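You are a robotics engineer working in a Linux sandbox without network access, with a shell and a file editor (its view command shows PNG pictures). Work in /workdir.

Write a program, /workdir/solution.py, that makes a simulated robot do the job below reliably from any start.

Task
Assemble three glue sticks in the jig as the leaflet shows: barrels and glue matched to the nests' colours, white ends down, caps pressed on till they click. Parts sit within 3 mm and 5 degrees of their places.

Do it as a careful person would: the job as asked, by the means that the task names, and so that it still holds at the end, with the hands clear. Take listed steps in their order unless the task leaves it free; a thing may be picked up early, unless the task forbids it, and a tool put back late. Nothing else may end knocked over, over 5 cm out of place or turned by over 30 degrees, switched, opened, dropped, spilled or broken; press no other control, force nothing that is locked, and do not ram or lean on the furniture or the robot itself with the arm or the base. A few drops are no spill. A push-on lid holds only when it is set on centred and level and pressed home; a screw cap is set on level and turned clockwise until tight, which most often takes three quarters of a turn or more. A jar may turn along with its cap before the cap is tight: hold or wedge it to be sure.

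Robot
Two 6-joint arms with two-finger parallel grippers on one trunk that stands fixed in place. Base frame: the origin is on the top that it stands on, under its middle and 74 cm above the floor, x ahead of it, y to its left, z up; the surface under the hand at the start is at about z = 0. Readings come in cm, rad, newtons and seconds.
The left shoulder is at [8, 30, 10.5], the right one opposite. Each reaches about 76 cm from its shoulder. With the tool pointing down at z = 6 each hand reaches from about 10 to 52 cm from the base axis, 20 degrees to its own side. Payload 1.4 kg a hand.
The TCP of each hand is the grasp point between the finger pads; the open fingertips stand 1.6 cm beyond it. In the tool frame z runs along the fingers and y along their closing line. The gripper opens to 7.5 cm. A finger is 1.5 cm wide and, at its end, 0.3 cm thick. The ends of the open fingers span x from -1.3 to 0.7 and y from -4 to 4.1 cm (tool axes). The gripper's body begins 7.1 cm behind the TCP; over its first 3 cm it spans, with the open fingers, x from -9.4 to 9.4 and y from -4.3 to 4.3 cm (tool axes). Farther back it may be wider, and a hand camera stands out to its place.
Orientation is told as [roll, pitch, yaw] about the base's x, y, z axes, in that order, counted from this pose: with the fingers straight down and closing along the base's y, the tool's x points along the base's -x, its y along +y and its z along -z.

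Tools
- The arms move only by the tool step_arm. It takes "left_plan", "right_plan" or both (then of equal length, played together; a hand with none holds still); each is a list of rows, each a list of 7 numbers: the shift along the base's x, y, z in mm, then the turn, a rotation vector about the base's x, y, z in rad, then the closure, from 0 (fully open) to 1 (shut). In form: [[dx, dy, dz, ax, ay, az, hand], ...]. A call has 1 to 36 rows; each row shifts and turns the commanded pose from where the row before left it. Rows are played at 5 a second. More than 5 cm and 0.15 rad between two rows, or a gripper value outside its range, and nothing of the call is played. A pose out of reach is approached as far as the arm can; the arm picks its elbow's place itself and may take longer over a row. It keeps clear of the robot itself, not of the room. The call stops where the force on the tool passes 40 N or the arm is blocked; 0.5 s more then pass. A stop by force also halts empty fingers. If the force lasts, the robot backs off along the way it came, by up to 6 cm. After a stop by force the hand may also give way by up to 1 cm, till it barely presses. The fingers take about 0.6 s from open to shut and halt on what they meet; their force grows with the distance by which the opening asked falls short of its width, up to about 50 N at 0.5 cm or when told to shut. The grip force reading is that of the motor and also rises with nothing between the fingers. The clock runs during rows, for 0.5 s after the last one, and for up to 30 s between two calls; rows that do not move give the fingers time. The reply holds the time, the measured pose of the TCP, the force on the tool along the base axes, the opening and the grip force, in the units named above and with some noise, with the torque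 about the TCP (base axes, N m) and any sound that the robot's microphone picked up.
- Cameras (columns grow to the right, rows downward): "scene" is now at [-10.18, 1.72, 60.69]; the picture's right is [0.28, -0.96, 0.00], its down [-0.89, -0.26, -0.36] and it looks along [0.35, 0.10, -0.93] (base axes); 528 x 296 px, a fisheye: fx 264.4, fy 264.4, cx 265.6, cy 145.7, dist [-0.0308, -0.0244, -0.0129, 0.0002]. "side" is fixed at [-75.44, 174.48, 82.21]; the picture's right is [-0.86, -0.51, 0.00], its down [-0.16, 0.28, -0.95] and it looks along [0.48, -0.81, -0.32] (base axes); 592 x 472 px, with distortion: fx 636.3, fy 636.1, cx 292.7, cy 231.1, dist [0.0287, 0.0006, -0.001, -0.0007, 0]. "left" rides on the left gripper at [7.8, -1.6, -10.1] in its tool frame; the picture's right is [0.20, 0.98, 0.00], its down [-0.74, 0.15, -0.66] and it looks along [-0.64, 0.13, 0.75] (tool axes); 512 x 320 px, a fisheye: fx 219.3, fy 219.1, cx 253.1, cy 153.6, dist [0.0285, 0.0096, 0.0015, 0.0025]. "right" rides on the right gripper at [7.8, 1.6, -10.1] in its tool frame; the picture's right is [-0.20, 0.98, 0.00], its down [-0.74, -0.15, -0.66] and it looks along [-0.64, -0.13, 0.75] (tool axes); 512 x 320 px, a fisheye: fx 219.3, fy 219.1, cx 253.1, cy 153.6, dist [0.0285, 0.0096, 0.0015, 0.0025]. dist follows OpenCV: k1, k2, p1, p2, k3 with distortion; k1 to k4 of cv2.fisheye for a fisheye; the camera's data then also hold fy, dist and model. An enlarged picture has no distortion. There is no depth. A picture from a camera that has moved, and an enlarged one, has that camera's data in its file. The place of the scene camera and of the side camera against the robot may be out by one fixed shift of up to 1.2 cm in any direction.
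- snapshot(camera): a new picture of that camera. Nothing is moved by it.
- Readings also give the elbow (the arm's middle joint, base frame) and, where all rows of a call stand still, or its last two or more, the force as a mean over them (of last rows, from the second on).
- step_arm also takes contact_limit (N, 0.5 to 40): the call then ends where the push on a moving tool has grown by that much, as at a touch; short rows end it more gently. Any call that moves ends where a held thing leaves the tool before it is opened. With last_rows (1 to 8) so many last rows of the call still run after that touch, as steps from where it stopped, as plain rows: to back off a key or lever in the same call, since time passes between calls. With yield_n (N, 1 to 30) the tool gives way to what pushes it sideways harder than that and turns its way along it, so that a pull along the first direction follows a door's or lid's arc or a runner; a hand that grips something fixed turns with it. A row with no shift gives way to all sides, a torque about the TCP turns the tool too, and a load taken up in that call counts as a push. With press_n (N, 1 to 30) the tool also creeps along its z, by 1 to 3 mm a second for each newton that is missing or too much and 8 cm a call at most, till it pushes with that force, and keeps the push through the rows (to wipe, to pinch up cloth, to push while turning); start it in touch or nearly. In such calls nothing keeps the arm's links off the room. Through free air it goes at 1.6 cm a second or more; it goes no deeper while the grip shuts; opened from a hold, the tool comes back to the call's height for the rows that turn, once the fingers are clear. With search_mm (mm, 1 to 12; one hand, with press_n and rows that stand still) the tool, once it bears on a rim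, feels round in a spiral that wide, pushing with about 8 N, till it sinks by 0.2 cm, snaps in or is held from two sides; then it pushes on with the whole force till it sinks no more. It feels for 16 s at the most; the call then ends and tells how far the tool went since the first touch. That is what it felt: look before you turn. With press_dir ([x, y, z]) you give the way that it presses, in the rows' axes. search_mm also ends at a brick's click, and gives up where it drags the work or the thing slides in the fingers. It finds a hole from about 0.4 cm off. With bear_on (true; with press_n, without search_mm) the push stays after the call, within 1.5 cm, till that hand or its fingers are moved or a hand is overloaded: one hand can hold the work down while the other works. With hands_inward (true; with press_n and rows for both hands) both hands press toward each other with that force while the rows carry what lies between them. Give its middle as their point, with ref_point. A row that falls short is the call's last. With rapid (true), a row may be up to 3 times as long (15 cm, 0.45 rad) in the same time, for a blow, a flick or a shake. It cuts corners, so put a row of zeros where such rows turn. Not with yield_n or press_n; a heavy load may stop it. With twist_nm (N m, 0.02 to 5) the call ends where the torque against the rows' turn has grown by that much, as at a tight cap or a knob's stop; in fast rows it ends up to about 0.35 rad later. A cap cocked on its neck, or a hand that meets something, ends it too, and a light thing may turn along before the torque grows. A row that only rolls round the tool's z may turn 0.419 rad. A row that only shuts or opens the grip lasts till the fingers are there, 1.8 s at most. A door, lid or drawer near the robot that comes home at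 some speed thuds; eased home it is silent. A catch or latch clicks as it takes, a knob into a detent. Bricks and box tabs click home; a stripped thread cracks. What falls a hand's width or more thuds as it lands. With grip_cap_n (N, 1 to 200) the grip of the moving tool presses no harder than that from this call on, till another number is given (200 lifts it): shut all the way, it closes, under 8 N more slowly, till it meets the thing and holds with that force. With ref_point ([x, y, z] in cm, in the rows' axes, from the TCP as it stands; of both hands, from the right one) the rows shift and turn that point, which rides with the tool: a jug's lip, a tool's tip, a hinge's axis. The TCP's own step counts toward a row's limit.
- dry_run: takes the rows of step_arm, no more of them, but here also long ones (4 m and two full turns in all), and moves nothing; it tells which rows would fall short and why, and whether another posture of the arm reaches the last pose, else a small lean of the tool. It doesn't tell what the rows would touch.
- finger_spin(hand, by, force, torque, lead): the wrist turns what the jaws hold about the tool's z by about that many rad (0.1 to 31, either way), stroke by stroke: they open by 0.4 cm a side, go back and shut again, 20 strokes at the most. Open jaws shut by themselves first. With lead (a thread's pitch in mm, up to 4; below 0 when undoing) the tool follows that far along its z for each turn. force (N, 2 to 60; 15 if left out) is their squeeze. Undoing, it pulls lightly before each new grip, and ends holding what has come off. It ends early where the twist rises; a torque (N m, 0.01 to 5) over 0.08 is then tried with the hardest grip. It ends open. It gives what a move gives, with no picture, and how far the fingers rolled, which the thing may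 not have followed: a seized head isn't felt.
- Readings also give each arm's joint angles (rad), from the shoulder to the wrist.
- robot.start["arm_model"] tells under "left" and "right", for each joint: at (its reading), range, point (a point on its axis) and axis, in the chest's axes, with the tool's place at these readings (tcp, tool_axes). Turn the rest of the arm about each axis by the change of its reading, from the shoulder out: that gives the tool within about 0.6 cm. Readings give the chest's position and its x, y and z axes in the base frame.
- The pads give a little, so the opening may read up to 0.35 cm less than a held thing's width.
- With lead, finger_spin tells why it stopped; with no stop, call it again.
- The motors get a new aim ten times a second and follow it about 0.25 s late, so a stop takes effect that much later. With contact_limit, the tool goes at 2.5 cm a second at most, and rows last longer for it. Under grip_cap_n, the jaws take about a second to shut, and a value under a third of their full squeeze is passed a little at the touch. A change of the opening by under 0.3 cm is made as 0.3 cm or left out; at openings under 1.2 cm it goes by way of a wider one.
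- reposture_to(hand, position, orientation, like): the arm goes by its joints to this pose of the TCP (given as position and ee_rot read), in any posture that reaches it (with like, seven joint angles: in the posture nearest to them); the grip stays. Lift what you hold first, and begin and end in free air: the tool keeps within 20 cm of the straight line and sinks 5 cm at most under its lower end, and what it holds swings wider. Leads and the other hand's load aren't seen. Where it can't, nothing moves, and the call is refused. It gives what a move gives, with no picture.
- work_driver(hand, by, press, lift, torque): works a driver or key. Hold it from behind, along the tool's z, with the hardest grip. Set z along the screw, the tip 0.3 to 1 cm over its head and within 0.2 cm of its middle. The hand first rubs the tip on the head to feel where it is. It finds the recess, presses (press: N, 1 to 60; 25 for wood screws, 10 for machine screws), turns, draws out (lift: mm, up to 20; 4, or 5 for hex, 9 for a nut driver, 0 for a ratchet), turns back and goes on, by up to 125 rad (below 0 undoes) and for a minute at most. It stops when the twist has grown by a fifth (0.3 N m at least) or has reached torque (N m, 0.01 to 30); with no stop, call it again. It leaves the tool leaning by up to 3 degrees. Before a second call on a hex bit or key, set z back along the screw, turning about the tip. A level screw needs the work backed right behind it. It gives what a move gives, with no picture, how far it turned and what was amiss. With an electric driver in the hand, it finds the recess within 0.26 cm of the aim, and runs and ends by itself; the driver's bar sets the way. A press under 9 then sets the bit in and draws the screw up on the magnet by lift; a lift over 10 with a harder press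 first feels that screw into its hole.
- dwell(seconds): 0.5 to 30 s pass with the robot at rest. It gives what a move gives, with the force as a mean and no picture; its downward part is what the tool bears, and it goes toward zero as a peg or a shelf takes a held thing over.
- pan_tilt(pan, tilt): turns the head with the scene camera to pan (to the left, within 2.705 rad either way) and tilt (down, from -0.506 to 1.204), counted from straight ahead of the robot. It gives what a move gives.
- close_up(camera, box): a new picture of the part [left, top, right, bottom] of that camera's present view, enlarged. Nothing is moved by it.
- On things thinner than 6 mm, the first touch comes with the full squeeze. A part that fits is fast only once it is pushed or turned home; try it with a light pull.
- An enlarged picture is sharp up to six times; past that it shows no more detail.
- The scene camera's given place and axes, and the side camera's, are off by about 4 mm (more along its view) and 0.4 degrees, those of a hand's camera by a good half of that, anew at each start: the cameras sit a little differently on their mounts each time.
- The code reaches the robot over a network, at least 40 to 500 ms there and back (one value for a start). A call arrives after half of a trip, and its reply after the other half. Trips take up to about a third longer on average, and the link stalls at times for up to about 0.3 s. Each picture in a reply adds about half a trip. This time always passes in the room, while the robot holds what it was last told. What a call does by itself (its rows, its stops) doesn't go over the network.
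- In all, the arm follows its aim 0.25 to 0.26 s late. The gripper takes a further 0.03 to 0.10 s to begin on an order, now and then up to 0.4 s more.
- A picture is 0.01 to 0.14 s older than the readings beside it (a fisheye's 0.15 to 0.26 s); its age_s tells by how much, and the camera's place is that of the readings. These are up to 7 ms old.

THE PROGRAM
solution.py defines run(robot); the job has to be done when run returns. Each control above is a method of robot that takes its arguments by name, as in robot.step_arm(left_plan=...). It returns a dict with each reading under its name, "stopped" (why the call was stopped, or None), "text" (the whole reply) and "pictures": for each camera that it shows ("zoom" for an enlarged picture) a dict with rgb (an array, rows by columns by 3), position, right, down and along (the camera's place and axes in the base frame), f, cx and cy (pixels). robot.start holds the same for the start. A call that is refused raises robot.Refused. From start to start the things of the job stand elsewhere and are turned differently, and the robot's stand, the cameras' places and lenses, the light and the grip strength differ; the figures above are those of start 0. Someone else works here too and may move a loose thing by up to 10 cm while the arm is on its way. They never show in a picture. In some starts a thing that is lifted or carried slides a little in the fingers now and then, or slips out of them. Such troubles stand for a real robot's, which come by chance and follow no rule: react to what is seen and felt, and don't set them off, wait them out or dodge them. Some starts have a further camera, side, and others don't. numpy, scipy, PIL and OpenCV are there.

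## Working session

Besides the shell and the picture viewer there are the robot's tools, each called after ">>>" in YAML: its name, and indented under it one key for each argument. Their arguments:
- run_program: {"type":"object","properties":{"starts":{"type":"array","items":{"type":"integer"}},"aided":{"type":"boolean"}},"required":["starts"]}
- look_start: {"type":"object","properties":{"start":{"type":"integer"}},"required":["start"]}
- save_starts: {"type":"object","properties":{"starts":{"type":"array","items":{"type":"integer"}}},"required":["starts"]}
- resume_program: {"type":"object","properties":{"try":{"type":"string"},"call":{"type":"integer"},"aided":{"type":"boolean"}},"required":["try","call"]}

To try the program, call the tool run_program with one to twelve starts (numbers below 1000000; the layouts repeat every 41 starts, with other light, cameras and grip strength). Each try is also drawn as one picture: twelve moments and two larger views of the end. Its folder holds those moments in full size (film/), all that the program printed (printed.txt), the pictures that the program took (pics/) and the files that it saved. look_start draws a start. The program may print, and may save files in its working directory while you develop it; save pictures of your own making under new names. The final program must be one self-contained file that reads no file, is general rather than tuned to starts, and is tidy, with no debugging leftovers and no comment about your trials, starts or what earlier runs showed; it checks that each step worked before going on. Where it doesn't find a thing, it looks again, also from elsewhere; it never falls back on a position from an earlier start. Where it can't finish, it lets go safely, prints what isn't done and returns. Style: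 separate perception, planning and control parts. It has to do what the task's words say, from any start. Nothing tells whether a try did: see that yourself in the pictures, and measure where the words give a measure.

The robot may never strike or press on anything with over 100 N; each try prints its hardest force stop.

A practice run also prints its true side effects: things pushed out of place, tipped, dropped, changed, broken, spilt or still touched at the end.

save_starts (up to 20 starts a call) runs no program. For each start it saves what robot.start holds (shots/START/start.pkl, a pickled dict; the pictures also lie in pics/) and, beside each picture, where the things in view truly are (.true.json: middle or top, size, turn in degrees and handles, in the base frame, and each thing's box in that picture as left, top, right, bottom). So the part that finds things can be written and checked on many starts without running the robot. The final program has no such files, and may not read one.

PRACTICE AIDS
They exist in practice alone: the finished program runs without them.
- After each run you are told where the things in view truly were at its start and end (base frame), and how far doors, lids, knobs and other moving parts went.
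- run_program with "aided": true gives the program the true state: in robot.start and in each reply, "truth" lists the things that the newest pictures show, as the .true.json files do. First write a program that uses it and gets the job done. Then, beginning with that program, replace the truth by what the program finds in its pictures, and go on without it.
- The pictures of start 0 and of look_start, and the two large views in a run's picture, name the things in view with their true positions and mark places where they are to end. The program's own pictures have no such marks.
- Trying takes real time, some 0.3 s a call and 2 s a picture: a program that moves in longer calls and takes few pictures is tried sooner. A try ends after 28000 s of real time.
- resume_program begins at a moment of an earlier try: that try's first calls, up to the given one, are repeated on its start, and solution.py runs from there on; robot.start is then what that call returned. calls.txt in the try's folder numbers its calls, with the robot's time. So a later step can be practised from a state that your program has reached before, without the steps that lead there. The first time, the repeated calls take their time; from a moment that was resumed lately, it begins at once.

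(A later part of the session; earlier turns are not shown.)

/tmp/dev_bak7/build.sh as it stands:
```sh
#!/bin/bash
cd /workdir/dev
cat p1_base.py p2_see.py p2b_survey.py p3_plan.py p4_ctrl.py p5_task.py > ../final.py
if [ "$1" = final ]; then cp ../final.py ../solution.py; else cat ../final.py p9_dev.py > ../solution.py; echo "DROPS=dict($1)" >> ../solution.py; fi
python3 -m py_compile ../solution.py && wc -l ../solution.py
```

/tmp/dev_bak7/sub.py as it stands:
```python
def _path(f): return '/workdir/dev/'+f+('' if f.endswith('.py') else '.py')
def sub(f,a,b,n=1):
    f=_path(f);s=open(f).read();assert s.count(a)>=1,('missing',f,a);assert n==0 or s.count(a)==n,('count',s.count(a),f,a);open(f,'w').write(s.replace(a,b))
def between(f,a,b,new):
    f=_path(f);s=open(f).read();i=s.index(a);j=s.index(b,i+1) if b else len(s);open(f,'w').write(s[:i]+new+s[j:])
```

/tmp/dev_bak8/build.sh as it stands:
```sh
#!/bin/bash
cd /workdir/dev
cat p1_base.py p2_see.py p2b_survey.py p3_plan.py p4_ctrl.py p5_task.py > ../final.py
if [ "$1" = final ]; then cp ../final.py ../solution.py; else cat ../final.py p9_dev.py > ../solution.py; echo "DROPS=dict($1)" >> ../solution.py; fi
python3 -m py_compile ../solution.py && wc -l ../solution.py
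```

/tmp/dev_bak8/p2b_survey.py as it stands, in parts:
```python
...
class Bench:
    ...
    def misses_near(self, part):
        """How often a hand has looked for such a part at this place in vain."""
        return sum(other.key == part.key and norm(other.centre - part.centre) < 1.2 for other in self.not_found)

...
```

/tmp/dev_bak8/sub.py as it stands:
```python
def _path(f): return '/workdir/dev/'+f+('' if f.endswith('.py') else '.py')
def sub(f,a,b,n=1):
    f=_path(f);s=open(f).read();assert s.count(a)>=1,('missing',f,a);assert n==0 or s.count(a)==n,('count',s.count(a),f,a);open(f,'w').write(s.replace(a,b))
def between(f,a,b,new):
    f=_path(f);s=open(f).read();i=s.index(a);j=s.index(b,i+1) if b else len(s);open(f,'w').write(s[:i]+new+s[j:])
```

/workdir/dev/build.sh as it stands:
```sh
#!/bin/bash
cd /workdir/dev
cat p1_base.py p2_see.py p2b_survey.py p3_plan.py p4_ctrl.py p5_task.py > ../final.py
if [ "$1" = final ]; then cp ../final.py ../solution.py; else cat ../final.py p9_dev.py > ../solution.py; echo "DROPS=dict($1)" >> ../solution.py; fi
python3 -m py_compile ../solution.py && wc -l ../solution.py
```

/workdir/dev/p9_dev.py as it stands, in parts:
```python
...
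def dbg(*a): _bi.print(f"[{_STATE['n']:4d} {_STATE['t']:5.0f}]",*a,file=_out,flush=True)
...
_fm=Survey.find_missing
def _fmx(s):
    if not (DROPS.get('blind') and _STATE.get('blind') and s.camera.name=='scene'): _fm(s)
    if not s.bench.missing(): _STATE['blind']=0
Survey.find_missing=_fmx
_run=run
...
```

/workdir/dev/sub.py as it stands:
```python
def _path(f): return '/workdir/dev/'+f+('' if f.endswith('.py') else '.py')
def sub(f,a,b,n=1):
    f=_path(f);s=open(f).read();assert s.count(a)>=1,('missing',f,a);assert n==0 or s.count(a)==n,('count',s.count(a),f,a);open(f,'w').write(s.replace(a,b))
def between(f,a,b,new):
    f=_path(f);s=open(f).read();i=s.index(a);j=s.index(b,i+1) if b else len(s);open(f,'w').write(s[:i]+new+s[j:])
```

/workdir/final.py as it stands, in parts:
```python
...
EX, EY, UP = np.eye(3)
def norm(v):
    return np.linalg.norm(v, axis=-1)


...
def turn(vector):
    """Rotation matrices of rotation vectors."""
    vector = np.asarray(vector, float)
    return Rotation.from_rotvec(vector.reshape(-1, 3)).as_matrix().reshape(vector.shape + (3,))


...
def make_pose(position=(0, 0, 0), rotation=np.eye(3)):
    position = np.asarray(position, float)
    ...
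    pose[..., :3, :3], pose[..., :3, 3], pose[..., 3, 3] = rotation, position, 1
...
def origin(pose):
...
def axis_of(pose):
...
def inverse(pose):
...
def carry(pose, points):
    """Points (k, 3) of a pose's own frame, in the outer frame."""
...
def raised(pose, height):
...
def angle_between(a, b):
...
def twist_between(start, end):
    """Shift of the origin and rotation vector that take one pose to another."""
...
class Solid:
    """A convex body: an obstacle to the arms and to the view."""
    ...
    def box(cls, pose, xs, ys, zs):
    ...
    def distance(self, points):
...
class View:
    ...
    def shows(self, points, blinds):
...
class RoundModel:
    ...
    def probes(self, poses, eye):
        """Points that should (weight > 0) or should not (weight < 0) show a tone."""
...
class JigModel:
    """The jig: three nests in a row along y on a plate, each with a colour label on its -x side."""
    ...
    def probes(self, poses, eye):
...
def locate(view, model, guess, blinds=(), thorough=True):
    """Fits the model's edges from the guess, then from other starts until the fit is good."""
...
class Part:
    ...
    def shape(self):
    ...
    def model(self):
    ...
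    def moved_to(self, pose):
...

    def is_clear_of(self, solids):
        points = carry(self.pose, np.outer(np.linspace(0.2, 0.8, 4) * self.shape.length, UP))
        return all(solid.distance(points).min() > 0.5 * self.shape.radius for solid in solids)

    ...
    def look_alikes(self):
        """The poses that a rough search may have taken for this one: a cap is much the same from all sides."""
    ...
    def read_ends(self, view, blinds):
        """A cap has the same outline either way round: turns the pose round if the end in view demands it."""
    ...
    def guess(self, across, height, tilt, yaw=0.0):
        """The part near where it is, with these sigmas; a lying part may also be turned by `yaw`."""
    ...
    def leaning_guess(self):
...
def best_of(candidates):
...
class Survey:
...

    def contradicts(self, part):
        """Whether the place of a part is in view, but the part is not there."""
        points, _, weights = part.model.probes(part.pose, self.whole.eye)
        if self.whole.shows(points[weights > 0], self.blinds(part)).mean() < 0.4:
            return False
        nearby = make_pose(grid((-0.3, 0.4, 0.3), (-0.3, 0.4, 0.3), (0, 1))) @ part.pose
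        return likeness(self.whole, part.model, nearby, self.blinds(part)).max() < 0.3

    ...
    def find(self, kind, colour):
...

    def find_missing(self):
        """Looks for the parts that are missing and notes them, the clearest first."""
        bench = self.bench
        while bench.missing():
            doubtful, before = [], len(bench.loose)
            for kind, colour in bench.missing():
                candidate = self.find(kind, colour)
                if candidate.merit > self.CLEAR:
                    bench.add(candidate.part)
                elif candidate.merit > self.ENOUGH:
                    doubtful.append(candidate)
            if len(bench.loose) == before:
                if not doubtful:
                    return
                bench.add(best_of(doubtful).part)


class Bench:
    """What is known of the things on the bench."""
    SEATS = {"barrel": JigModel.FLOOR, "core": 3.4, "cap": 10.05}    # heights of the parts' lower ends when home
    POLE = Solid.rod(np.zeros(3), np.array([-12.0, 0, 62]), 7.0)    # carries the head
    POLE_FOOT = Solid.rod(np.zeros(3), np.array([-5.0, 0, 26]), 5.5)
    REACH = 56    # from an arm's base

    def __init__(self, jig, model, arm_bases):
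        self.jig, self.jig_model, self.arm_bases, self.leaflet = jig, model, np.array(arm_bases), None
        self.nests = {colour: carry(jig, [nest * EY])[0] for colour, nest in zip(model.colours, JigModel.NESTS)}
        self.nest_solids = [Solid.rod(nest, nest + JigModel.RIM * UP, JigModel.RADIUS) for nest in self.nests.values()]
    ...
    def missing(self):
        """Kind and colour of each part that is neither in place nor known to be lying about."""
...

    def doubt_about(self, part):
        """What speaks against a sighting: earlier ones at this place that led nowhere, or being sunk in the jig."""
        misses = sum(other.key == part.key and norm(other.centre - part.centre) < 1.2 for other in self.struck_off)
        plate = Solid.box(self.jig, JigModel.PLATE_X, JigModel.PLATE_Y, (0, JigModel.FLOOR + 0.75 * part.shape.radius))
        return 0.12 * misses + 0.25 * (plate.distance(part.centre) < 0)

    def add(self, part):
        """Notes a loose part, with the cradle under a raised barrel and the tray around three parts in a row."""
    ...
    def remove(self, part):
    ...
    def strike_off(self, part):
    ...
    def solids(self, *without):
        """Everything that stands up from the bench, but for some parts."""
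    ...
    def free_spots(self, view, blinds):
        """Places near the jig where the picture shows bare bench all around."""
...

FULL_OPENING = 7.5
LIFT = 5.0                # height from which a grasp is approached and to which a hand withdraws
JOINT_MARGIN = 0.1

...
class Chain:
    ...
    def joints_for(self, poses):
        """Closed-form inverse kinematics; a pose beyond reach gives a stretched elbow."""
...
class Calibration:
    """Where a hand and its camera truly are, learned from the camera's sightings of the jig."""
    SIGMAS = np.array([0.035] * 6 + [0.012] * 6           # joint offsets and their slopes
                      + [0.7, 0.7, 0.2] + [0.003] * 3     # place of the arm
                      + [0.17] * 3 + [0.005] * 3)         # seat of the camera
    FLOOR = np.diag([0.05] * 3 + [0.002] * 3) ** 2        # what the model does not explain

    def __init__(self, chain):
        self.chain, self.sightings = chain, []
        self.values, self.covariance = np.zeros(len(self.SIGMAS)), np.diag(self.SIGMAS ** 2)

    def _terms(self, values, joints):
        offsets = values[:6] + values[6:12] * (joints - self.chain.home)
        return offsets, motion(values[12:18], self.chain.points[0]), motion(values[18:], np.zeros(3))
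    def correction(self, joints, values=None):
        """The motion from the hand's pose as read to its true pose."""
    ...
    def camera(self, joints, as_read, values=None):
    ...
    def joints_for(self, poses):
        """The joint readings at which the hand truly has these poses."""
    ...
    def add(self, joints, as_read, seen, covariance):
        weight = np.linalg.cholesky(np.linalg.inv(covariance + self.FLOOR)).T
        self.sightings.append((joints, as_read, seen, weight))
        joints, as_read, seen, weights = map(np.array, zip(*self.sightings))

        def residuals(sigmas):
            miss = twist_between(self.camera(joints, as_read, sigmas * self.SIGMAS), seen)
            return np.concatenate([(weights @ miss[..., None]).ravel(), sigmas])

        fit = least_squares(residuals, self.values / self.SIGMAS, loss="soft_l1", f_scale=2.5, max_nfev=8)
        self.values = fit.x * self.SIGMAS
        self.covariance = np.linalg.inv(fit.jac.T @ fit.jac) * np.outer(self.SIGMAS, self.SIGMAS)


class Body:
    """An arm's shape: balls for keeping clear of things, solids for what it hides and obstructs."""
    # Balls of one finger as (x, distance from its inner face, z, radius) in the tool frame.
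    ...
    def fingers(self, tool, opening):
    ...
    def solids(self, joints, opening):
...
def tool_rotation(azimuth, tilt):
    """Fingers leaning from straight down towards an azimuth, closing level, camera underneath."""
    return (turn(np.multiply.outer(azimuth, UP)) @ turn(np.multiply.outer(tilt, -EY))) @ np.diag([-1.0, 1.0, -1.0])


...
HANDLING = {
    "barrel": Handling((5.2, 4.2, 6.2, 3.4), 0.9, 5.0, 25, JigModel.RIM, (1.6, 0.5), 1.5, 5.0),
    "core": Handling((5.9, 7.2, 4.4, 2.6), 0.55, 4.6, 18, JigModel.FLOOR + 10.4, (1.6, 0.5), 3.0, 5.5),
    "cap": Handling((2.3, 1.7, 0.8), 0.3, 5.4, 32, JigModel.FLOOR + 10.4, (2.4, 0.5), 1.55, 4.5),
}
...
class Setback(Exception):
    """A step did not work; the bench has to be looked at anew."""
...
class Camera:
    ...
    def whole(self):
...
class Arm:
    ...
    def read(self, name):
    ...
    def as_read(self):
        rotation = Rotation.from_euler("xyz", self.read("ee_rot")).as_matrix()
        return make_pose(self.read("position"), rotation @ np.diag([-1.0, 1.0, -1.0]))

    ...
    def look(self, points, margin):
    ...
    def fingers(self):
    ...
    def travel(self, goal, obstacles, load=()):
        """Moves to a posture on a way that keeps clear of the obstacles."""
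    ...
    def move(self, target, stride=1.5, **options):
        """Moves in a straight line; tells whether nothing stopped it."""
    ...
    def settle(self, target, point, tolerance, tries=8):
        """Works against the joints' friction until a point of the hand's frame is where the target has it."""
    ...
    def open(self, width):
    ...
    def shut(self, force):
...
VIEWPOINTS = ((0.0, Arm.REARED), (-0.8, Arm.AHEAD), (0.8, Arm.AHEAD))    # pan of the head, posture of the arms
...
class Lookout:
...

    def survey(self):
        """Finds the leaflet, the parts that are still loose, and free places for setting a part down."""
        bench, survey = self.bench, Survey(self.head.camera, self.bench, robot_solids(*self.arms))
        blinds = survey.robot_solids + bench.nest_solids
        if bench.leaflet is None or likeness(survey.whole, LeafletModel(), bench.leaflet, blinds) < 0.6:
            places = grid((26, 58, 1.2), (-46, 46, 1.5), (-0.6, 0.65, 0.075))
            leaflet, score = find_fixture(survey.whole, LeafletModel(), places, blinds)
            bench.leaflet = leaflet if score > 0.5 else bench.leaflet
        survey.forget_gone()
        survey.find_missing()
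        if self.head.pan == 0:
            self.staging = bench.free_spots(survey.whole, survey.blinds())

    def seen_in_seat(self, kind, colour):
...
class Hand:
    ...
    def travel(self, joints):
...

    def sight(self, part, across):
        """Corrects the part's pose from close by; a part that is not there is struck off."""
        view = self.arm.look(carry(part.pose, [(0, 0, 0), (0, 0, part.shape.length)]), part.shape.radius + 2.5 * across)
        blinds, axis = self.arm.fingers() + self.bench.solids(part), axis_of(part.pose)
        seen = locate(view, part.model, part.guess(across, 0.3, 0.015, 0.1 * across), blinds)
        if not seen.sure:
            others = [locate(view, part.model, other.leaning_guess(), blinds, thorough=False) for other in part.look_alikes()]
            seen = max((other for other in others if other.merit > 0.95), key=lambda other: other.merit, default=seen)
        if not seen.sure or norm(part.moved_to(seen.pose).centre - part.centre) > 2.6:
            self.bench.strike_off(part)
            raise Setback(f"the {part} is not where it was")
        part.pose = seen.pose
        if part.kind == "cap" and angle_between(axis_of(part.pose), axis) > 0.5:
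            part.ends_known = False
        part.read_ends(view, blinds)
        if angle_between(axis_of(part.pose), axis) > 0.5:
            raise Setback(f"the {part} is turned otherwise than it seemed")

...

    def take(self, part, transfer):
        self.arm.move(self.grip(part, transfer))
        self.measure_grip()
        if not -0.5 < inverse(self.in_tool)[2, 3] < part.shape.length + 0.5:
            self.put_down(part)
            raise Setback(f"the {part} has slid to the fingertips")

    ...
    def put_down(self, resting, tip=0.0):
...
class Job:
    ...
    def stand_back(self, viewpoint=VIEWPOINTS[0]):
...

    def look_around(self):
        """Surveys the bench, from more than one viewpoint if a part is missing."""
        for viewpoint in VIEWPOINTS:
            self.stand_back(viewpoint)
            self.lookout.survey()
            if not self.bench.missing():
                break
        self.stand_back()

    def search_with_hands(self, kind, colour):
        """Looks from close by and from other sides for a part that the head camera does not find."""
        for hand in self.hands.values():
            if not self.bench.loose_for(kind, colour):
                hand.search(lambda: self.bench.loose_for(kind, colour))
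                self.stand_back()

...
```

```bash
cd /workdir && grep "sight cap" runs/029_start162/out.txt | grep "^\[ 4[2-9]" | awk '!s[$2]++' | cut -c1-150; grep "find_jig\|calibrate (" runs/029_start162/out.txt | cut -c1-150; python3 dev/multi.py 330 4 029_start162:427,453,466,492:sight
```

```text
[ 427   714]   NO sight cap None like 0.55 sup 0.43 n 42 d [-1.36  1.01  0.85] 2.3deg centre [19.47 20.23  2.46] tilt 90.4 true [20.2, 18.3, 1.7] 90
[ 441   745]   ok sight cap None like 0.46 sup 0.57 n 56 d [-1.38  1.48  0.67] 3.3deg centre [19.38 20.72  2.25] tilt 91.9 true [20.2, 18.3, 1.7] 90
[ 447   762]   ok sight cap None like 0.56 sup 0.58 n 57 d [-1.15  0.69  0.96] 1.3deg centre [19.49 19.8   2.91] tilt 88.0 true [20.2, 18.3, 1.7] 90
[ 453   779]   NO sight cap None like 0.51 sup 0.45 n 44 d [-1.25  1.11  0.64] 2.8deg centre [19.45 20.22  2.55] tilt 89.1 true [20.2, 18.3, 1.7] 90
[ 466   809]   NO sight cap None like 0.49 sup 0.46 n 45 d [-1.28  1.56  0.51] 4.0deg centre [19.69 20.87  1.81] tilt 92.3 true [20.2, 18.3, 1.7] 90
[ 479   846]   NO sight cap None like 0.51 sup 0.46 n 45 d [-1.39  1.56  0.56] 3.7deg centre [19.47 20.88  1.87] tilt 91.9 true [20.2, 18.3, 1.7] 90
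[ 492   880]   NO sight cap None like 0.59 sup 0.46 n 45 d [-1.46  1.07  0.82] 3.5deg centre [19.51 20.39  2.14] tilt 91.6 true [20.2, 18.3, 1.7] 90
[   5    12]   ok find_jig jig  like 1.00 sup 0.91 n 544 d [-0.18  0.01  0.17] 0.7deg
[   5    12] find_jig (True, array([ 28.7, -19.1,   0. ]), np.float64(0.0053), ('yellow', 'purple', 'blue'), array([1.01, 0.99, 1.  ]), array([ 0.  , 
[  18    95] calibrate (array([ 0.17,  0.18,  0.03, -1.49,  0.4 , -2.46]), array([0.96, 0.99, 1.06]))
[  25   111] calibrate (array([ 1.25, -0.33,  0.2 ,  1.99,  0.73, -5.07]), array([0.94, 1.  , 1.07]))
```

View /workdir/view/m.png

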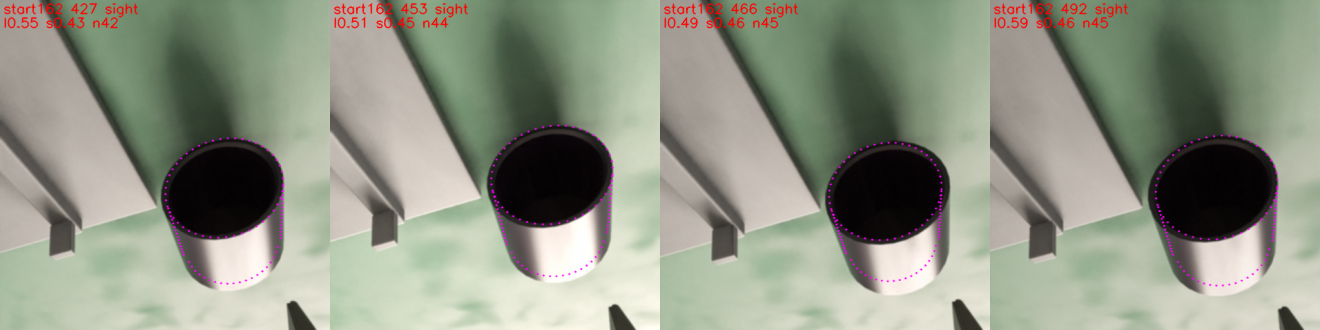

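```bash
cd /workdir/dev && grep -n "\.covariance" p[1-5]*.py | cut -c1-120; python3 - <<'E'
exec(open('/workdir/dev/sub.py').read())
# ---- calibration
sub('p3_plan','''    FLOOR = np.diag([0.05] * 3 + [0.002] * 3) ** 2        # what''','''    FLOOR = np.diag([0.05] * 3 + [0.002] * 3) ** 2           # what''')
sub('p3_plan','''        self.chain, self.sightings = chain, []
        self.values, self.covariance = np.zeros(len(self.SIGMAS)), np.diag(self.SIGMAS ** 2)
''','''        self.chain, self.sightings, self.values = chain, [], np.zeros(len(self.SIGMAS))
''')
sub('p3_plan','''        joints, as_read, seen, weights = map(np.array, zip(*self.sightings))

        def residuals(sigmas):
            miss = twist_between(self.camera(joints, as_read, sigmas * self.SIGMAS), seen)
            return np.concatenate([(weights @ miss[..., None]).ravel(), sigmas])

        fit = least_squares(residuals, self.values / self.SIGMAS, loss="soft_l1", f_scale=2.5, max_nfev=8)
        self.values = fit.x * self.SIGMAS
        self.covariance = np.linalg.inv(fit.jac.T @ fit.jac) * np.outer(self.SIGMAS, self.SIGMAS)
''','''        joints, as_read, seen, weights = map(np.array, zip(*self.sightings))
        ahead = make_pose(self.chain.points[0] * [1, 1, 0] + [34, 0, 11], FINGERS_DOWN)
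        joints_ahead = self.chain.joints_for(ahead)

        def residuals(sigmas):
            values = sigmas * self.SIGMAS
            miss = twist_between(self.camera(joints, as_read, values), seen)
            tip_error = origin(self.correction(joints_ahead, values) @ ahead) - origin(ahead)
            return np.concatenate([(weights @ miss[..., None]).ravel(), tip_error / self.TIP_SIGMAS, sigmas])

        fit = least_squares(residuals, self.values / self.SIGMAS, loss="soft_l1", f_scale=2.5, max_nfev=15)
        self.values = fit.x * self.SIGMAS
''')
sub('p3_plan','FULL_OPENING = 7.5\n','FULL_OPENING = 7.5\nFINGERS_DOWN = np.diag([-1.0, 1.0, -1.0])    # the tool\'s rotation at zero roll, pitch and yaw\n')
sub('p3_plan','''    return (turn(np.multiply.outer(azimuth, UP)) @ turn(np.multiply.outer(tilt, -EY))) @ np.diag([-1.0, 1.0, -1.0])''','''    return turn(np.multiply.outer(azimuth, UP)) @ turn(np.multiply.outer(tilt, -EY)) @ FINGERS_DOWN''')
sub('p4_ctrl','rotation @ np.diag([-1.0, 1.0, -1.0]))','rotation @ FINGERS_DOWN)')
# ---- misses
sub('p2b_survey','''    def doubt_about(self, part):
        """What speaks against a sighting: earlier ones at this place that led nowhere, or being sunk in the jig."""
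        misses = sum(other.key == part.key and norm(other.centre - part.centre) < 1.2 for other in self.struck_off)
        plate = Solid.box(self.jig, JigModel.PLATE_X, JigModel.PLATE_Y, (0, JigModel.FLOOR + 0.75 * part.shape.radius))
        return 0.12 * misses + 0.25 * (plate.distance(part.centre) < 0)
''','''    def misses_near(self, part):
        """How often a sighting of such a part at this place has led nowhere."""
        return sum(other.key == part.key and norm(other.centre - part.centre) < 1.2 for other in self.struck_off)

    def doubt_about(self, part):
        """What speaks against a sighting: earlier misses, or lying sunk in the jig, as the nests' shadows seem to."""
        plate = Solid.box(self.jig, JigModel.PLATE_X, JigModel.PLATE_Y, (0, JigModel.FLOOR + 0.75 * part.shape.radius))
        return 0.12 * self.misses_near(part) + 0.25 * (plate.distance(part.centre) < 0)
''')
# ---- half-hidden parts
sub('p2b_survey','''    def contradicts(self, part):
        """Whether the place of a part is in view, but the part is not there."""
        points, _, weights = part.model.probes(part.pose, self.whole.eye)
        if self.whole.shows(points[weights > 0], self.blinds(part)).mean() < 0.4:
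            return False
''','''    def share_in_view(self, part):
        points, _, weights = part.model.probes(part.pose, self.whole.eye)
        return self.whole.shows(points[weights > 0], self.blinds(part)).mean()

    def contradicts(self, part):
        """Whether the place of a part is in view, but the part is not there."""
        if self.share_in_view(part) < 0.4:
            return False
''')
between('p2b_survey','    def find_missing(self):','\n\nclass Bench:','''    def find_missing(self, wary=False):
        """Looks for the parts that are missing and notes them, the clearest first.

        A partly hidden part may be taken for lying when it stands: a wary search passes it over, and tells so.
        """
        bench, passed_over = self.bench, set()
        while wanted := [key for key in bench.missing() if key not in passed_over]:
            doubtful, before = [], len(bench.loose)
            for key in wanted:
                candidate = self.find(*key)
                if candidate.merit <= self.ENOUGH:
                    continue
                if wary and self.share_in_view(candidate.part) < 0.75:
                    passed_over.add(key)
                elif candidate.merit > self.CLEAR:
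                    bench.add(candidate.part)
                else:
                    doubtful.append(candidate)
            if len(bench.loose) == before:
                if not doubtful:
                    break
                bench.add(best_of(doubtful).part)
        return bool(passed_over)
''')
sub('p5_task','''    def survey(self):
        """Finds the leaflet, the parts that are still loose, and free places for setting a part down."""''','''    def survey(self, wary):
        """Finds the leaflet, the loose parts and free places for them; tells whether it passed over a part."""''')
sub('p5_task','''        survey.find_missing()
        if self.head.pan == 0:
            self.staging = bench.free_spots(survey.whole, survey.blinds())
''','''        passed_over = survey.find_missing(wary)
        if self.head.pan == 0:
            self.staging = bench.free_spots(survey.whole, survey.blinds())
        return passed_over
''')
between('p5_task','    def look_around(self):','    def search_with_hands','''    def look_around(self):
        """Surveys the bench, from more than one viewpoint if a part is missing or partly hidden."""
        tour = [(viewpoint, True) for viewpoint in VIEWPOINTS]
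        while tour:
            viewpoint, wary = tour.pop(0)
            self.stand_back(viewpoint)
            if self.lookout.survey(wary):
                tour.append((viewpoint, False))
            if not self.bench.missing():
                break
        self.stand_back()

''')
# ---- sighting from close by
between('p5_task','    def sight(self, part, across):','    def take(self, part, transfer):','''    def sight(self, part, expected, across):
        """The part's pose as this hand has it from close by; a part that is not there is struck off.

        The bench keeps the head camera's place for the part, and learns from this which way the part points.
        """
        expected = part.moved_to(expected)
        view = self.arm.look(carry(expected.pose, [(0, 0, 0), (0, 0, part.shape.length)]), part.shape.radius + 2.5 * across)
        blinds = self.arm.fingers() + self.bench.solids(part)
        seen = locate(view, part.model, expected.guess(across, max(across - 0.6, 0.3), 0.015, 0.1 * across), blinds)
        if not seen.sure:
            fits = [locate(view, part.model, alike.leaning_guess(), blinds, thorough=False) for alike in expected.look_alikes()]
            seen = max((fit for fit in fits if fit.merit > 0.95), key=lambda fit: fit.merit, default=seen)
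        found = part.moved_to(seen.pose)
        if not seen.sure or norm(found.centre - expected.centre) > max(3 * across, 2.6):
            self.bench.strike_off(part)
            raise Setback(f"the {part} is not where it was")
        found.ends_known = part.kind != "cap" or part.ends_known and found.points_like(expected)
        found.read_ends(view, blinds)
        part.pose, part.ends_known = make_pose(part.centre - found.centre) @ found.pose, found.ends_known
        if not found.points_like(expected):
            raise Setback(f"the {part} is turned otherwise than it seemed")
        return found.pose

    def approach(self, part, transfer):
        """Goes to the part and sights it, looking more widely where it was missed before."""
        self.arm.open(transfer.opening)
        self.travel(self.arm.calibration.joints_for(transfer.above))
        return self.sight(part, part.pose, 1.6 if self.bench.misses_near(part) else 0.9)

    def grip(self, part, transfer):
        """Goes to the part, finds it from close by and grips it; returns the pose that the hand came down from."""
        arm = self.arm
        above, grasp = inverse(part.pose) @ transfer.above, inverse(part.pose) @ transfer.grasp
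        pose = self.approach(part, transfer)
        arm.settle(pose @ above, np.zeros(3), 0.2, tries=3)
        pose = self.sight(part, pose, 0.3)
        self.bench.remove(part)
        if arm.move(raised(pose @ grasp, 1.2), contact_limit=12):
            arm.settle(pose @ grasp, np.zeros(3), 0.12, tries=4)
            arm.shut(HANDLING[part.kind].force)
            if self.fits(part):
                self.part, self.in_tool = part.moved_to(pose), make_pose(-inverse(grasp)[1, 3] * EY) @ inverse(grasp)
                return pose @ above
            arm.open(transfer.opening)
        arm.move(pose @ above)
        raise Setback(f"the fingers do not get hold of the {part}")

''')
sub('p5_task','''            self.put_down(part)
            raise Setback(f"the {part} has slid''','''            self.put_down(self.part)
            raise Setback(f"the {part} has slid''')
sub('p2b_survey','''    def is_clear_of(self, solids):''','''    def points_like(self, other):
        return angle_between(axis_of(self.pose), axis_of(other.pose)) < 0.5

    def is_clear_of(self, solids):''')
sub('p9_dev','''def _fmx(s):
    if not (DROPS.get('blind') and _STATE.get('blind') and s.camera.name=='scene'): _fm(s)
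    if not s.bench.missing(): _STATE['blind']=0
''','''def _fmx(s,wary=False):
    r=False
    if not (DROPS.get('blind') and _STATE.get('blind') and s.camera.name=='scene'): r=_fm(s,wary)
    if not s.bench.missing(): _STATE['blind']=0
    if r: dbg('passed over',s.bench.missing())
    return r
''')
E
cd .. && dev/build.sh "" && awk 'length>125' final.py | cut -c1-140
```

```text
p3_plan.py:96:        self.values, self.covariance = np.zeros(len(self.SIGMAS)), np.diag(self.SIGMAS ** 2)
p3_plan.py:137:        self.covariance = np.linalg.inv(fit.jac.T @ fit.jac) * np.outer(self.SIGMAS, self.SIGMAS)
p5_task.py:82:                arm.calibration.add(arm.joints, arm.camera_as_read, jig @ inverse(seen.pose) @ view.pose, 
2260 ../solution.py
            fits = [locate(view, part.model, alike.leaning_guess(), blinds, thorough=False) for alike in expected.look_alikes()]
```

```bash
cd /workdir/dev && python3 - <<'E'
exec(open('/workdir/dev/sub.py').read())
sub('p5_task','''            fits = [locate(view, part.model, alike.leaning_guess(), blinds, thorough=False) for alike in expected.look_alikes()]
''','''            guesses = [alike.leaning_guess() for alike in expected.look_alikes()]
            fits = [locate(view, part.model, guess, blinds, thorough=False) for guess in guesses]
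''')
sub('p5_task','''        found.ends_known = part.kind != "cap" or part.ends_known and found.points_like(expected)
''','''        if part.kind == "cap" and not found.points_like(expected):
            found.ends_known = False
''')
E
cd .. && dev/build.sh ""
```

```text
2262 ../solution.py
```

>>> run_program:
  starts: [165,157,130,162,170,171,172,173,174,206]
  aided: true

```text
start 165: the program ran to its end; ended at 4198 s after 1241 calls; force stops 0; side effects: none; picture: runs/030_start165/film.png
truly, at the start (base frame, cm): yellow stick barrel middle [28.9, 2.5, 2.6], turned -90.0 degrees; yellow glue core middle [11.7, -46.8, 4.8], turned -113.0 degrees; purple stick barrel middle [28.9, 15.5, 2.6], turned -90.0 degrees; purple glue core middle [9.4, -52.3, 4.8], turned -113.0 degrees; blue stick barrel middle [28.9, 9.0, 2.6], turned -90.0 degrees; blue glue core middle [14.0, -41.3, 4.8], turned -113.0 degrees; jumbo stick cap middle [44.3, -44.0, 1.9], turned -116.0 degrees; jumbo stick cap middle [41.7, -49.5, 1.9], turned -116.0 degrees; jumbo stick cap middle [39.1, -54.9, 1.9], turned -116.0 degrees; glue core tray middle [11.7, -46.8, 0.6], turned -113.0 degrees; stick cap tray middle [41.7, -49.5, 0.6], turned -116.0 degrees
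truly, at the end (base frame, cm): yellow stick barrel middle [28.0, -12.5, 6.4], turned -145.0 degrees; yellow glue core middle [28.0, -12.5, 7.8], turned -52.0 degrees; purple stick barrel middle [28.0, -20.0, 6.4], turned -150.0 degrees; purple glue core middle [27.9, -20.0, 7.8], turned -50.0 degrees; blue stick barrel middle [28.0, -27.5, 6.4], turned -150.0 degrees; blue glue core middle [14.0, -41.2, 4.8], turned -115.0 degrees; jumbo stick cap middle [44.3, -44.1, 1.9], turned -116.0 degrees; jumbo stick cap middle [28.0, -12.5, 11.5], turned -5.0 degrees; jumbo stick cap middle [28.0, -20.0, 11.5], turned -26.0 degrees
[219] Setback: the blue core is not where it was
[244] Setback: the purple core is not where it was
[271] Setback: the yellow core is not where it was
[407] Setback: the blue core is not where it was
[428] Setback: the yellow core is not where it was
[495] Setback: the blue core is not where it was
[516] Setback: the yellow core is not where it was
[553] Setback: the blue core is not where it was
[565] Setback: the yellow core is not where it was
[620] Setback: the blue core is not where it was
[642] Setback: the yellow core is not where it was
[700] Setback: the blue core is not where it was
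[712] Setback: the yellow core is not where it was
[785] Setback: no core is found for the blue stick
[849] Setback: no core is found for the yellow stick
[1016] Setback: no core is found for the blue stick
[1104] Setback: the blue core is not where it was
[1124] Setback: the blue core is not where it was
[1145] Setback: the blue core is not where it was
[1179] Setback: the blue core is not where it was
[1241] Not done: the core of the blue stick, the cap of the blue stick.

start 157: the program ran to its end; ended at 792 s after 470 calls; force stops 0; side effects: none; picture: runs/030_start157/film.png
truly, at the start (base frame, cm): yellow stick barrel middle [28.9, 2.5, 2.6], turned -90.0 degrees; yellow glue core middle [19.4, -45.9, 4.8], turned -55.0 degrees; purple stick barrel middle [28.9, 15.5, 2.6], turned -90.0 degrees; purple glue core middle [22.8, -50.8, 4.8], turned -55.0 degrees; blue stick barrel middle [28.9, 9.0, 2.6], turned -90.0 degrees; blue glue core middle [16.0, -40.9, 4.8], turned -55.0 degrees; jumbo stick cap middle [40.7, -43.7, 1.9], turned -102.0 degrees; jumbo stick cap middle [39.4, -49.6, 1.9], turned -102.0 degrees; jumbo stick cap middle [38.2, -55.4, 1.9], turned -102.0 degrees; glue core tray middle [19.4, -45.9, 0.6], turned -55.0 degrees; stick cap tray middle [39.4, -49.6, 0.6], turned -102.0 degrees
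truly, at the end (base frame, cm): yellow stick barrel middle [27.9, -12.5, 6.4], turned -151.0 degrees; yellow glue core middle [27.9, -12.5, 7.8], turned 56.0 degrees; purple stick barrel middle [28.0, -20.0, 6.4], turned -152.0 degrees; purple glue core middle [28.0, -19.9, 7.8], turned 27.0 degrees; blue stick barrel middle [28.1, -27.4, 6.4], turned -158.0 degrees; blue glue core middle [28.0, -27.5, 7.8], turned 34.0 degrees; jumbo stick cap middle [28.0, -20.0, 11.5], turned -34.0 degrees; jumbo stick cap middle [28.1, -27.4, 11.5], turned -42.0 degrees; jumbo stick cap middle [27.9, -12.5, 11.5], turned -2.0 degrees
[246] Setback: the purple core is not where it was
[470] All three glue sticks are assembled.

start 130: the program ran to its end; ended at 819 s after 527 calls; force stops 0; side effects: none; picture: runs/030_start130/film.png
truly, at the start (base frame, cm): yellow stick barrel middle [28.9, 32.5, 2.6], turned -90.0 degrees; yellow glue core middle [14.3, -8.1, 4.8], turned -76.0 degrees; purple stick barrel middle [28.9, 45.5, 2.6], turned -90.0 degrees; purple glue core middle [15.8, -13.9, 4.8], turned -76.0 degrees; blue stick barrel middle [28.9, 39.0, 2.6], turned -90.0 degrees; blue glue core middle [12.8, -2.3, 4.8], turned -76.0 degrees; jumbo stick cap middle [33.1, -12.7, 1.9], turned -111.0 degrees; jumbo stick cap middle [31.0, -18.3, 1.9], turned -111.0 degrees; jumbo stick cap middle [28.8, -23.9, 1.9], turned -111.0 degrees; stick cap tray middle [31.0, -18.3, 0.6], turned -111.0 degrees; leaflet middle [57.9, 17.4, 13.3], turned -89.0 degrees; glue core tray middle [14.3, -8.1, 0.6], turned -76.0 degrees
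truly, at the end (base frame, cm): yellow stick barrel middle [28.0, 17.5, 6.4], turned -127.0 degrees; yellow glue core middle [28.0, 17.5, 7.8], turned -33.0 degrees; purple stick barrel middle [28.0, 10.0, 6.4], turned -140.0 degrees; purple glue core middle [28.0, 10.0, 7.8], turned -108.0 degrees; blue stick barrel middle [28.0, 2.5, 6.4], turned -144.0 degrees; blue glue core middle [28.0, 2.5, 7.8], turned -118.0 degrees; jumbo stick cap middle [28.0, 2.5, 11.5], turned -80.0 degrees; jumbo stick cap middle [28.0, 10.0, 11.5], turned -71.0 degrees; jumbo stick cap middle [28.0, 17.5, 11.5], turned -131.0 degrees
[162] Setback: the fingers do not get hold of the yellow barrel
[236] Setback: the blue core has slipped out of the fingers
[527] All three glue sticks are assembled.

start 162: the program ran to its end; ended at 689 s after 461 calls; force stops 0; side effects: none; picture: runs/030_start162/film.png
truly, at the start (base frame, cm): yellow stick barrel middle [28.9, 2.5, 2.6], turned -90.0 degrees; yellow glue core middle [18.4, -47.5, 4.8], turned -70.0 degrees; purple stick barrel middle [28.9, 15.5, 2.6], turned -90.0 degrees; purple glue core middle [20.5, -53.2, 4.8], turned -70.0 degrees; blue stick barrel middle [28.9, 9.0, 2.6], turned -90.0 degrees; blue glue core middle [16.4, -41.9, 4.8], turned -70.0 degrees; jumbo stick cap middle [40.3, -42.7, 1.9], turned -103.0 degrees; jumbo stick cap middle [38.9, -48.6, 1.9], turned -103.0 degrees; jumbo stick cap middle [37.5, -54.4, 1.9], turned -103.0 degrees; glue core tray middle [18.4, -47.5, 0.6], turned -70.0 degrees; stick cap tray middle [38.9, -48.6, 0.6], turned -103.0 degrees; leaflet middle [51.8, -10.5, 13.3], turned -109.0 degrees
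truly, at the end (base frame, cm): yellow stick barrel middle [28.0, -12.5, 6.4], turned -153.0 degrees; yellow glue core middle [28.0, -12.5, 7.8], turned 49.0 degrees; purple stick barrel middle [28.0, -20.0, 6.4], turned -151.0 degrees; purple glue core middle [28.0, -20.0, 7.8], turned 19.0 degrees; blue stick barrel middle [28.0, -27.5, 6.4], turned -150.0 degrees; blue glue core middle [28.0, -27.5, 7.8], turned 23.0 degrees; jumbo stick cap middle [28.0, -12.5, 11.5], turned -13.0 degrees; jumbo stick cap middle [28.0, -20.0, 11.5], turned -23.0 degrees; jumbo stick cap middle [28.0, -27.5, 11.5], turned -33.0 degrees
[461] All three glue sticks are assembled.

start 170: the program ran to its end; ended at 761 s after 453 calls; force stops 0; side effects: none; picture: runs/030_start170/film.png
truly, at the start (base frame, cm): yellow stick barrel middle [28.9, 32.5, 2.6], turned -90.0 degrees; yellow glue core middle [16.4, -8.4, 4.8], turned -86.0 degrees; purple stick barrel middle [28.9, 45.5, 2.6], turned -90.0 degrees; purple glue core middle [16.8, -14.3, 4.8], turned -86.0 degrees; blue stick barrel middle [28.9, 39.0, 2.6], turned -90.0 degrees; blue glue core middle [16.0, -2.4, 4.8], turned -86.0 degrees; jumbo stick cap middle [44.3, -12.5, 1.9], turned -87.0 degrees; jumbo stick cap middle [44.6, -18.5, 1.9], turned -87.0 degrees; jumbo stick cap middle [44.9, -24.5, 1.9], turned -87.0 degrees; stick cap tray middle [44.6, -18.5, 0.6], turned -87.0 degrees; leaflet middle [55.8, 18.2, 13.3], turned -90.0 degrees; glue core tray middle [16.4, -8.4, 0.6], turned -86.0 degrees
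truly, at the end (base frame, cm): yellow stick barrel middle [28.0, 17.5, 6.4], turned -152.0 degrees; yellow glue core middle [28.0, 17.4, 7.8], turned -59.0 degrees; purple stick barrel middle [28.0, 10.0, 6.4], turned -92.0 degrees; purple glue core middle [28.0, 10.0, 7.8], turned -129.0 degrees; blue stick barrel middle [28.0, 2.5, 6.4], turned -145.0 degrees; blue glue core middle [28.0, 2.5, 7.8], turned -65.0 degrees; jumbo stick cap middle [28.0, 2.5, 11.5], turned -77.0 degrees; jumbo stick cap middle [28.0, 10.0, 11.5], turned -71.0 degrees; jumbo stick cap middle [28.0, 17.5, 11.5], turned -48.0 degrees
[64] Setback: the fingers do not get hold of the purple barrel
[453] All three glue sticks are assembled.

start 171: the program ran to its end; ended at 831 s after 452 calls; force stops 0; side effects: none; picture: runs/030_start171/film.png
truly, at the start (base frame, cm): yellow stick barrel middle [28.9, 32.5, 2.6], turned -90.0 degrees; yellow glue core middle [14.3, -8.1, 4.8], turned -76.0 degrees; purple stick barrel middle [28.9, 45.5, 2.6], turned -90.0 degrees; purple glue core middle [15.8, -13.9, 4.8], turned -76.0 degrees; blue stick barrel middle [28.9, 39.0, 2.6], turned -90.0 degrees; blue glue core middle [12.8, -2.3, 4.8], turned -76.0 degrees; jumbo stick cap middle [33.1, -12.7, 1.9], turned -111.0 degrees; jumbo stick cap middle [31.0, -18.3, 1.9], turned -111.0 degrees; jumbo stick cap middle [28.8, -23.9, 1.9], turned -111.0 degrees; stick cap tray middle [31.0, -18.3, 0.6], turned -111.0 degrees; leaflet middle [57.9, 17.4, 13.3], turned -89.0 degrees; glue core tray middle [14.3, -8.1, 0.6], turned -76.0 degrees
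truly, at the end (base frame, cm): yellow stick barrel middle [27.9, 17.5, 6.4], turned -157.0 degrees; yellow glue core middle [28.0, 17.5, 7.8], turned -31.0 degrees; purple stick barrel middle [28.0, 10.0, 6.4], turned -148.0 degrees; purple glue core middle [28.0, 10.0, 7.8], turned -115.0 degrees; blue stick barrel middle [28.0, 2.4, 6.4], turned -143.0 degrees; blue glue core middle [28.0, 2.4, 7.8], turned -31.0 degrees; jumbo stick cap middle [28.0, 2.4, 11.5], turned -81.0 degrees; jumbo stick cap middle [28.0, 10.0, 11.5], turned -71.0 degrees; jumbo stick cap middle [27.9, 17.5, 11.5], turned -131.0 degrees
[452] All three glue sticks are assembled.

start 172: the program ran to its end; ended at 887 s after 586 calls; force stops 0; side effects: none; picture: runs/030_start172/film.png
truly, at the start (base frame, cm): yellow stick barrel middle [28.9, 22.5, 2.6], turned -90.0 degrees; yellow glue core middle [19.9, -27.6, 4.8], turned -116.0 degrees; purple stick barrel middle [28.9, 35.5, 2.6], turned -90.0 degrees; purple glue core middle [17.3, -33.0, 4.8], turned -116.0 degrees; blue stick barrel middle [28.9, 29.0, 2.6], turned -90.0 degrees; blue glue core middle [22.5, -22.2, 4.8], turned -116.0 degrees; jumbo stick cap middle [38.0, -25.7, 1.9], turned -63.0 degrees; jumbo stick cap middle [40.8, -31.0, 1.9], turned -63.0 degrees; jumbo stick cap middle [43.5, -36.3, 1.9], turned -63.0 degrees; stick cap tray middle [40.8, -31.0, 0.6], turned -63.0 degrees; leaflet middle [51.4, 9.2, 13.3], turned -93.0 degrees; glue core tray middle [19.9, -27.6, 0.6], turned -116.0 degrees
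truly, at the end (base frame, cm): yellow stick barrel middle [28.0, 7.5, 6.4], turned -115.0 degrees; yellow glue core middle [28.0, 7.4, 7.8], turned -82.0 degrees; purple stick barrel middle [28.0, 0.0, 6.4], turned -129.0 degrees; purple glue core middle [28.0, 0.0, 7.8], turned 21.0 degrees; blue stick barrel middle [28.0, -7.6, 6.4], turned -151.0 degrees; blue glue core middle [28.0, -7.5, 7.8], turned -64.0 degrees; jumbo stick cap middle [28.0, 7.5, 11.5], turned 8.0 degrees; jumbo stick cap middle [28.0, 0.0, 11.5], turned -9.0 degrees; jumbo stick cap middle [28.0, -7.6, 11.5], turned -2.0 degrees
[132] Setback: the fingers do not get hold of the purple barrel
[314] Setback: the purple core has slid to the fingertips
[586] All three glue sticks are assembled.

start 173: the program ran to its end; ended at 727 s after 455 calls; force stops 0; side effects: none; picture: runs/030_start173/film.png
truly, at the start (base frame, cm): yellow stick barrel middle [28.9, 17.5, 2.6], turned -90.0 degrees; yellow glue core middle [18.2, -31.5, 4.8], turned -79.0 degrees; purple stick barrel middle [28.9, 30.5, 2.6], turned -90.0 degrees; purple glue core middle [19.3, -37.4, 4.8], turned -79.0 degrees; blue stick barrel middle [28.9, 24.0, 2.6], turned -90.0 degrees; blue glue core middle [17.0, -25.6, 4.8], turned -79.0 degrees; jumbo stick cap middle [46.8, -25.8, 1.9], turned -91.0 degrees; jumbo stick cap middle [46.7, -31.8, 1.9], turned -91.0 degrees; jumbo stick cap middle [46.6, -37.8, 1.9], turned -91.0 degrees; stick cap tray middle [46.7, -31.8, 0.6], turned -91.0 degrees; glue core tray middle [18.2, -31.5, 0.6], turned -79.0 degrees; leaflet middle [50.8, 2.7, 13.3], turned -76.0 degrees
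truly, at the end (base frame, cm): yellow stick barrel middle [28.0, 2.4, 6.4], turned -145.0 degrees; yellow glue core middle [28.1, 2.5, 7.8], turned -4.0 degrees; purple stick barrel middle [27.9, -5.0, 6.4], turned -150.0 degrees; purple glue core middle [28.0, -5.0, 7.8], turned 55.0 degrees; blue stick barrel middle [28.0, -12.4, 6.4], turned -144.0 degrees; blue glue core middle [28.0, -12.5, 7.8], turned -39.0 degrees; jumbo stick cap middle [28.0, 2.4, 11.5], turned 10.0 degrees; jumbo stick cap middle [27.9, -5.0, 11.5], turned 10.0 degrees; jumbo stick cap middle [28.0, -12.4, 11.5], turned 1.0 degrees
[455] All three glue sticks are assembled.

start 174: the program ran to its end; ended at 607 s after 428 calls; force stops 0; side effects: none; picture: runs/030_start174/film.png
truly, at the start (base frame, cm): yellow stick barrel middle [28.9, 32.5, 2.6], turned -90.0 degrees; yellow glue core middle [20.0, -13.0, 4.8], turned -125.0 degrees; purple stick barrel middle [28.9, 45.5, 2.6], turned -90.0 degrees; purple glue core middle [16.6, -17.9, 4.8], turned -125.0 degrees; blue stick barrel middle [28.9, 39.0, 2.6], turned -90.0 degrees; blue glue core middle [23.5, -8.0, 4.8], turned -125.0 degrees; jumbo stick cap middle [36.0, -3.0, 1.9], turned -89.0 degrees; jumbo stick cap middle [36.1, -9.0, 1.9], turned -89.0 degrees; jumbo stick cap middle [36.2, -15.0, 1.9], turned -89.0 degrees; leaflet middle [54.9, 15.4, 13.3], turned -97.0 degrees; stick cap tray middle [36.1, -9.0, 0.6], turned -89.0 degrees; glue core tray middle [20.0, -13.0, 0.6], turned -125.0 degrees
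truly, at the end (base frame, cm): yellow stick barrel middle [27.9, 17.5, 6.4], turned -150.0 degrees; yellow glue core middle [27.9, 17.5, 7.8], turned -77.0 degrees; purple stick barrel middle [28.0, 10.0, 6.4], turned -110.0 degrees; purple glue core middle [28.0, 10.0, 7.8], turned -86.0 degrees; blue stick barrel middle [27.9, 2.5, 6.4], turned -146.0 degrees; blue glue core middle [27.9, 2.5, 7.8], turned -86.0 degrees; jumbo stick cap middle [27.9, 2.5, 11.5], turned -79.0 degrees; jumbo stick cap middle [28.0, 10.0, 11.5], turned -100.0 degrees; jumbo stick cap middle [27.9, 17.5, 11.5], turned -117.0 degrees
[428] All three glue sticks are assembled.

start 206: the program ran to its end; ended at 902 s after 493 calls; force stops 0; side effects: none; picture: runs/030_start206/film.png
truly, at the start (base frame, cm): yellow stick barrel middle [28.9, 2.5, 2.6], turned -90.0 degrees; yellow glue core middle [11.7, -46.8, 4.8], turned -113.0 degrees; purple stick barrel middle [28.9, 15.5, 2.6], turned -90.0 degrees; purple glue core middle [9.4, -52.3, 4.8], turned -113.0 degrees; blue stick barrel middle [28.9, 9.0, 2.6], turned -90.0 degrees; blue glue core middle [14.0, -41.3, 4.8], turned -113.0 degrees; jumbo stick cap middle [44.3, -44.0, 1.9], turned -116.0 degrees; jumbo stick cap middle [41.7, -49.5, 1.9], turned -116.0 degrees; jumbo stick cap middle [39.1, -54.9, 1.9], turned -116.0 degrees; glue core tray middle [11.7, -46.8, 0.6], turned -113.0 degrees; stick cap tray middle [41.7, -49.5, 0.6], turned -116.0 degrees
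truly, at the end (base frame, cm): yellow stick barrel middle [28.0, -12.5, 6.4], turned 147.0 degrees; yellow glue core middle [28.0, -12.5, 7.8], turned 36.0 degrees; purple stick barrel middle [28.0, -20.0, 6.4], turned -100.0 degrees; purple glue core middle [28.0, -20.1, 7.8], turned 34.0 degrees; blue stick barrel middle [28.0, -27.5, 6.4], turned -88.0 degrees; blue glue core middle [28.0, -27.5, 7.8], turned -16.0 degrees; jumbo stick cap middle [28.0, -20.0, 11.5], turned -24.0 degrees; jumbo stick cap middle [28.0, -27.5, 11.5], turned -45.0 degrees; jumbo stick cap middle [28.0, -12.5, 11.5], turned 11.0 degrees
[116] Setback: the fingers do not get hold of the purple barrel
[493] All three glue sticks are assembled.
```

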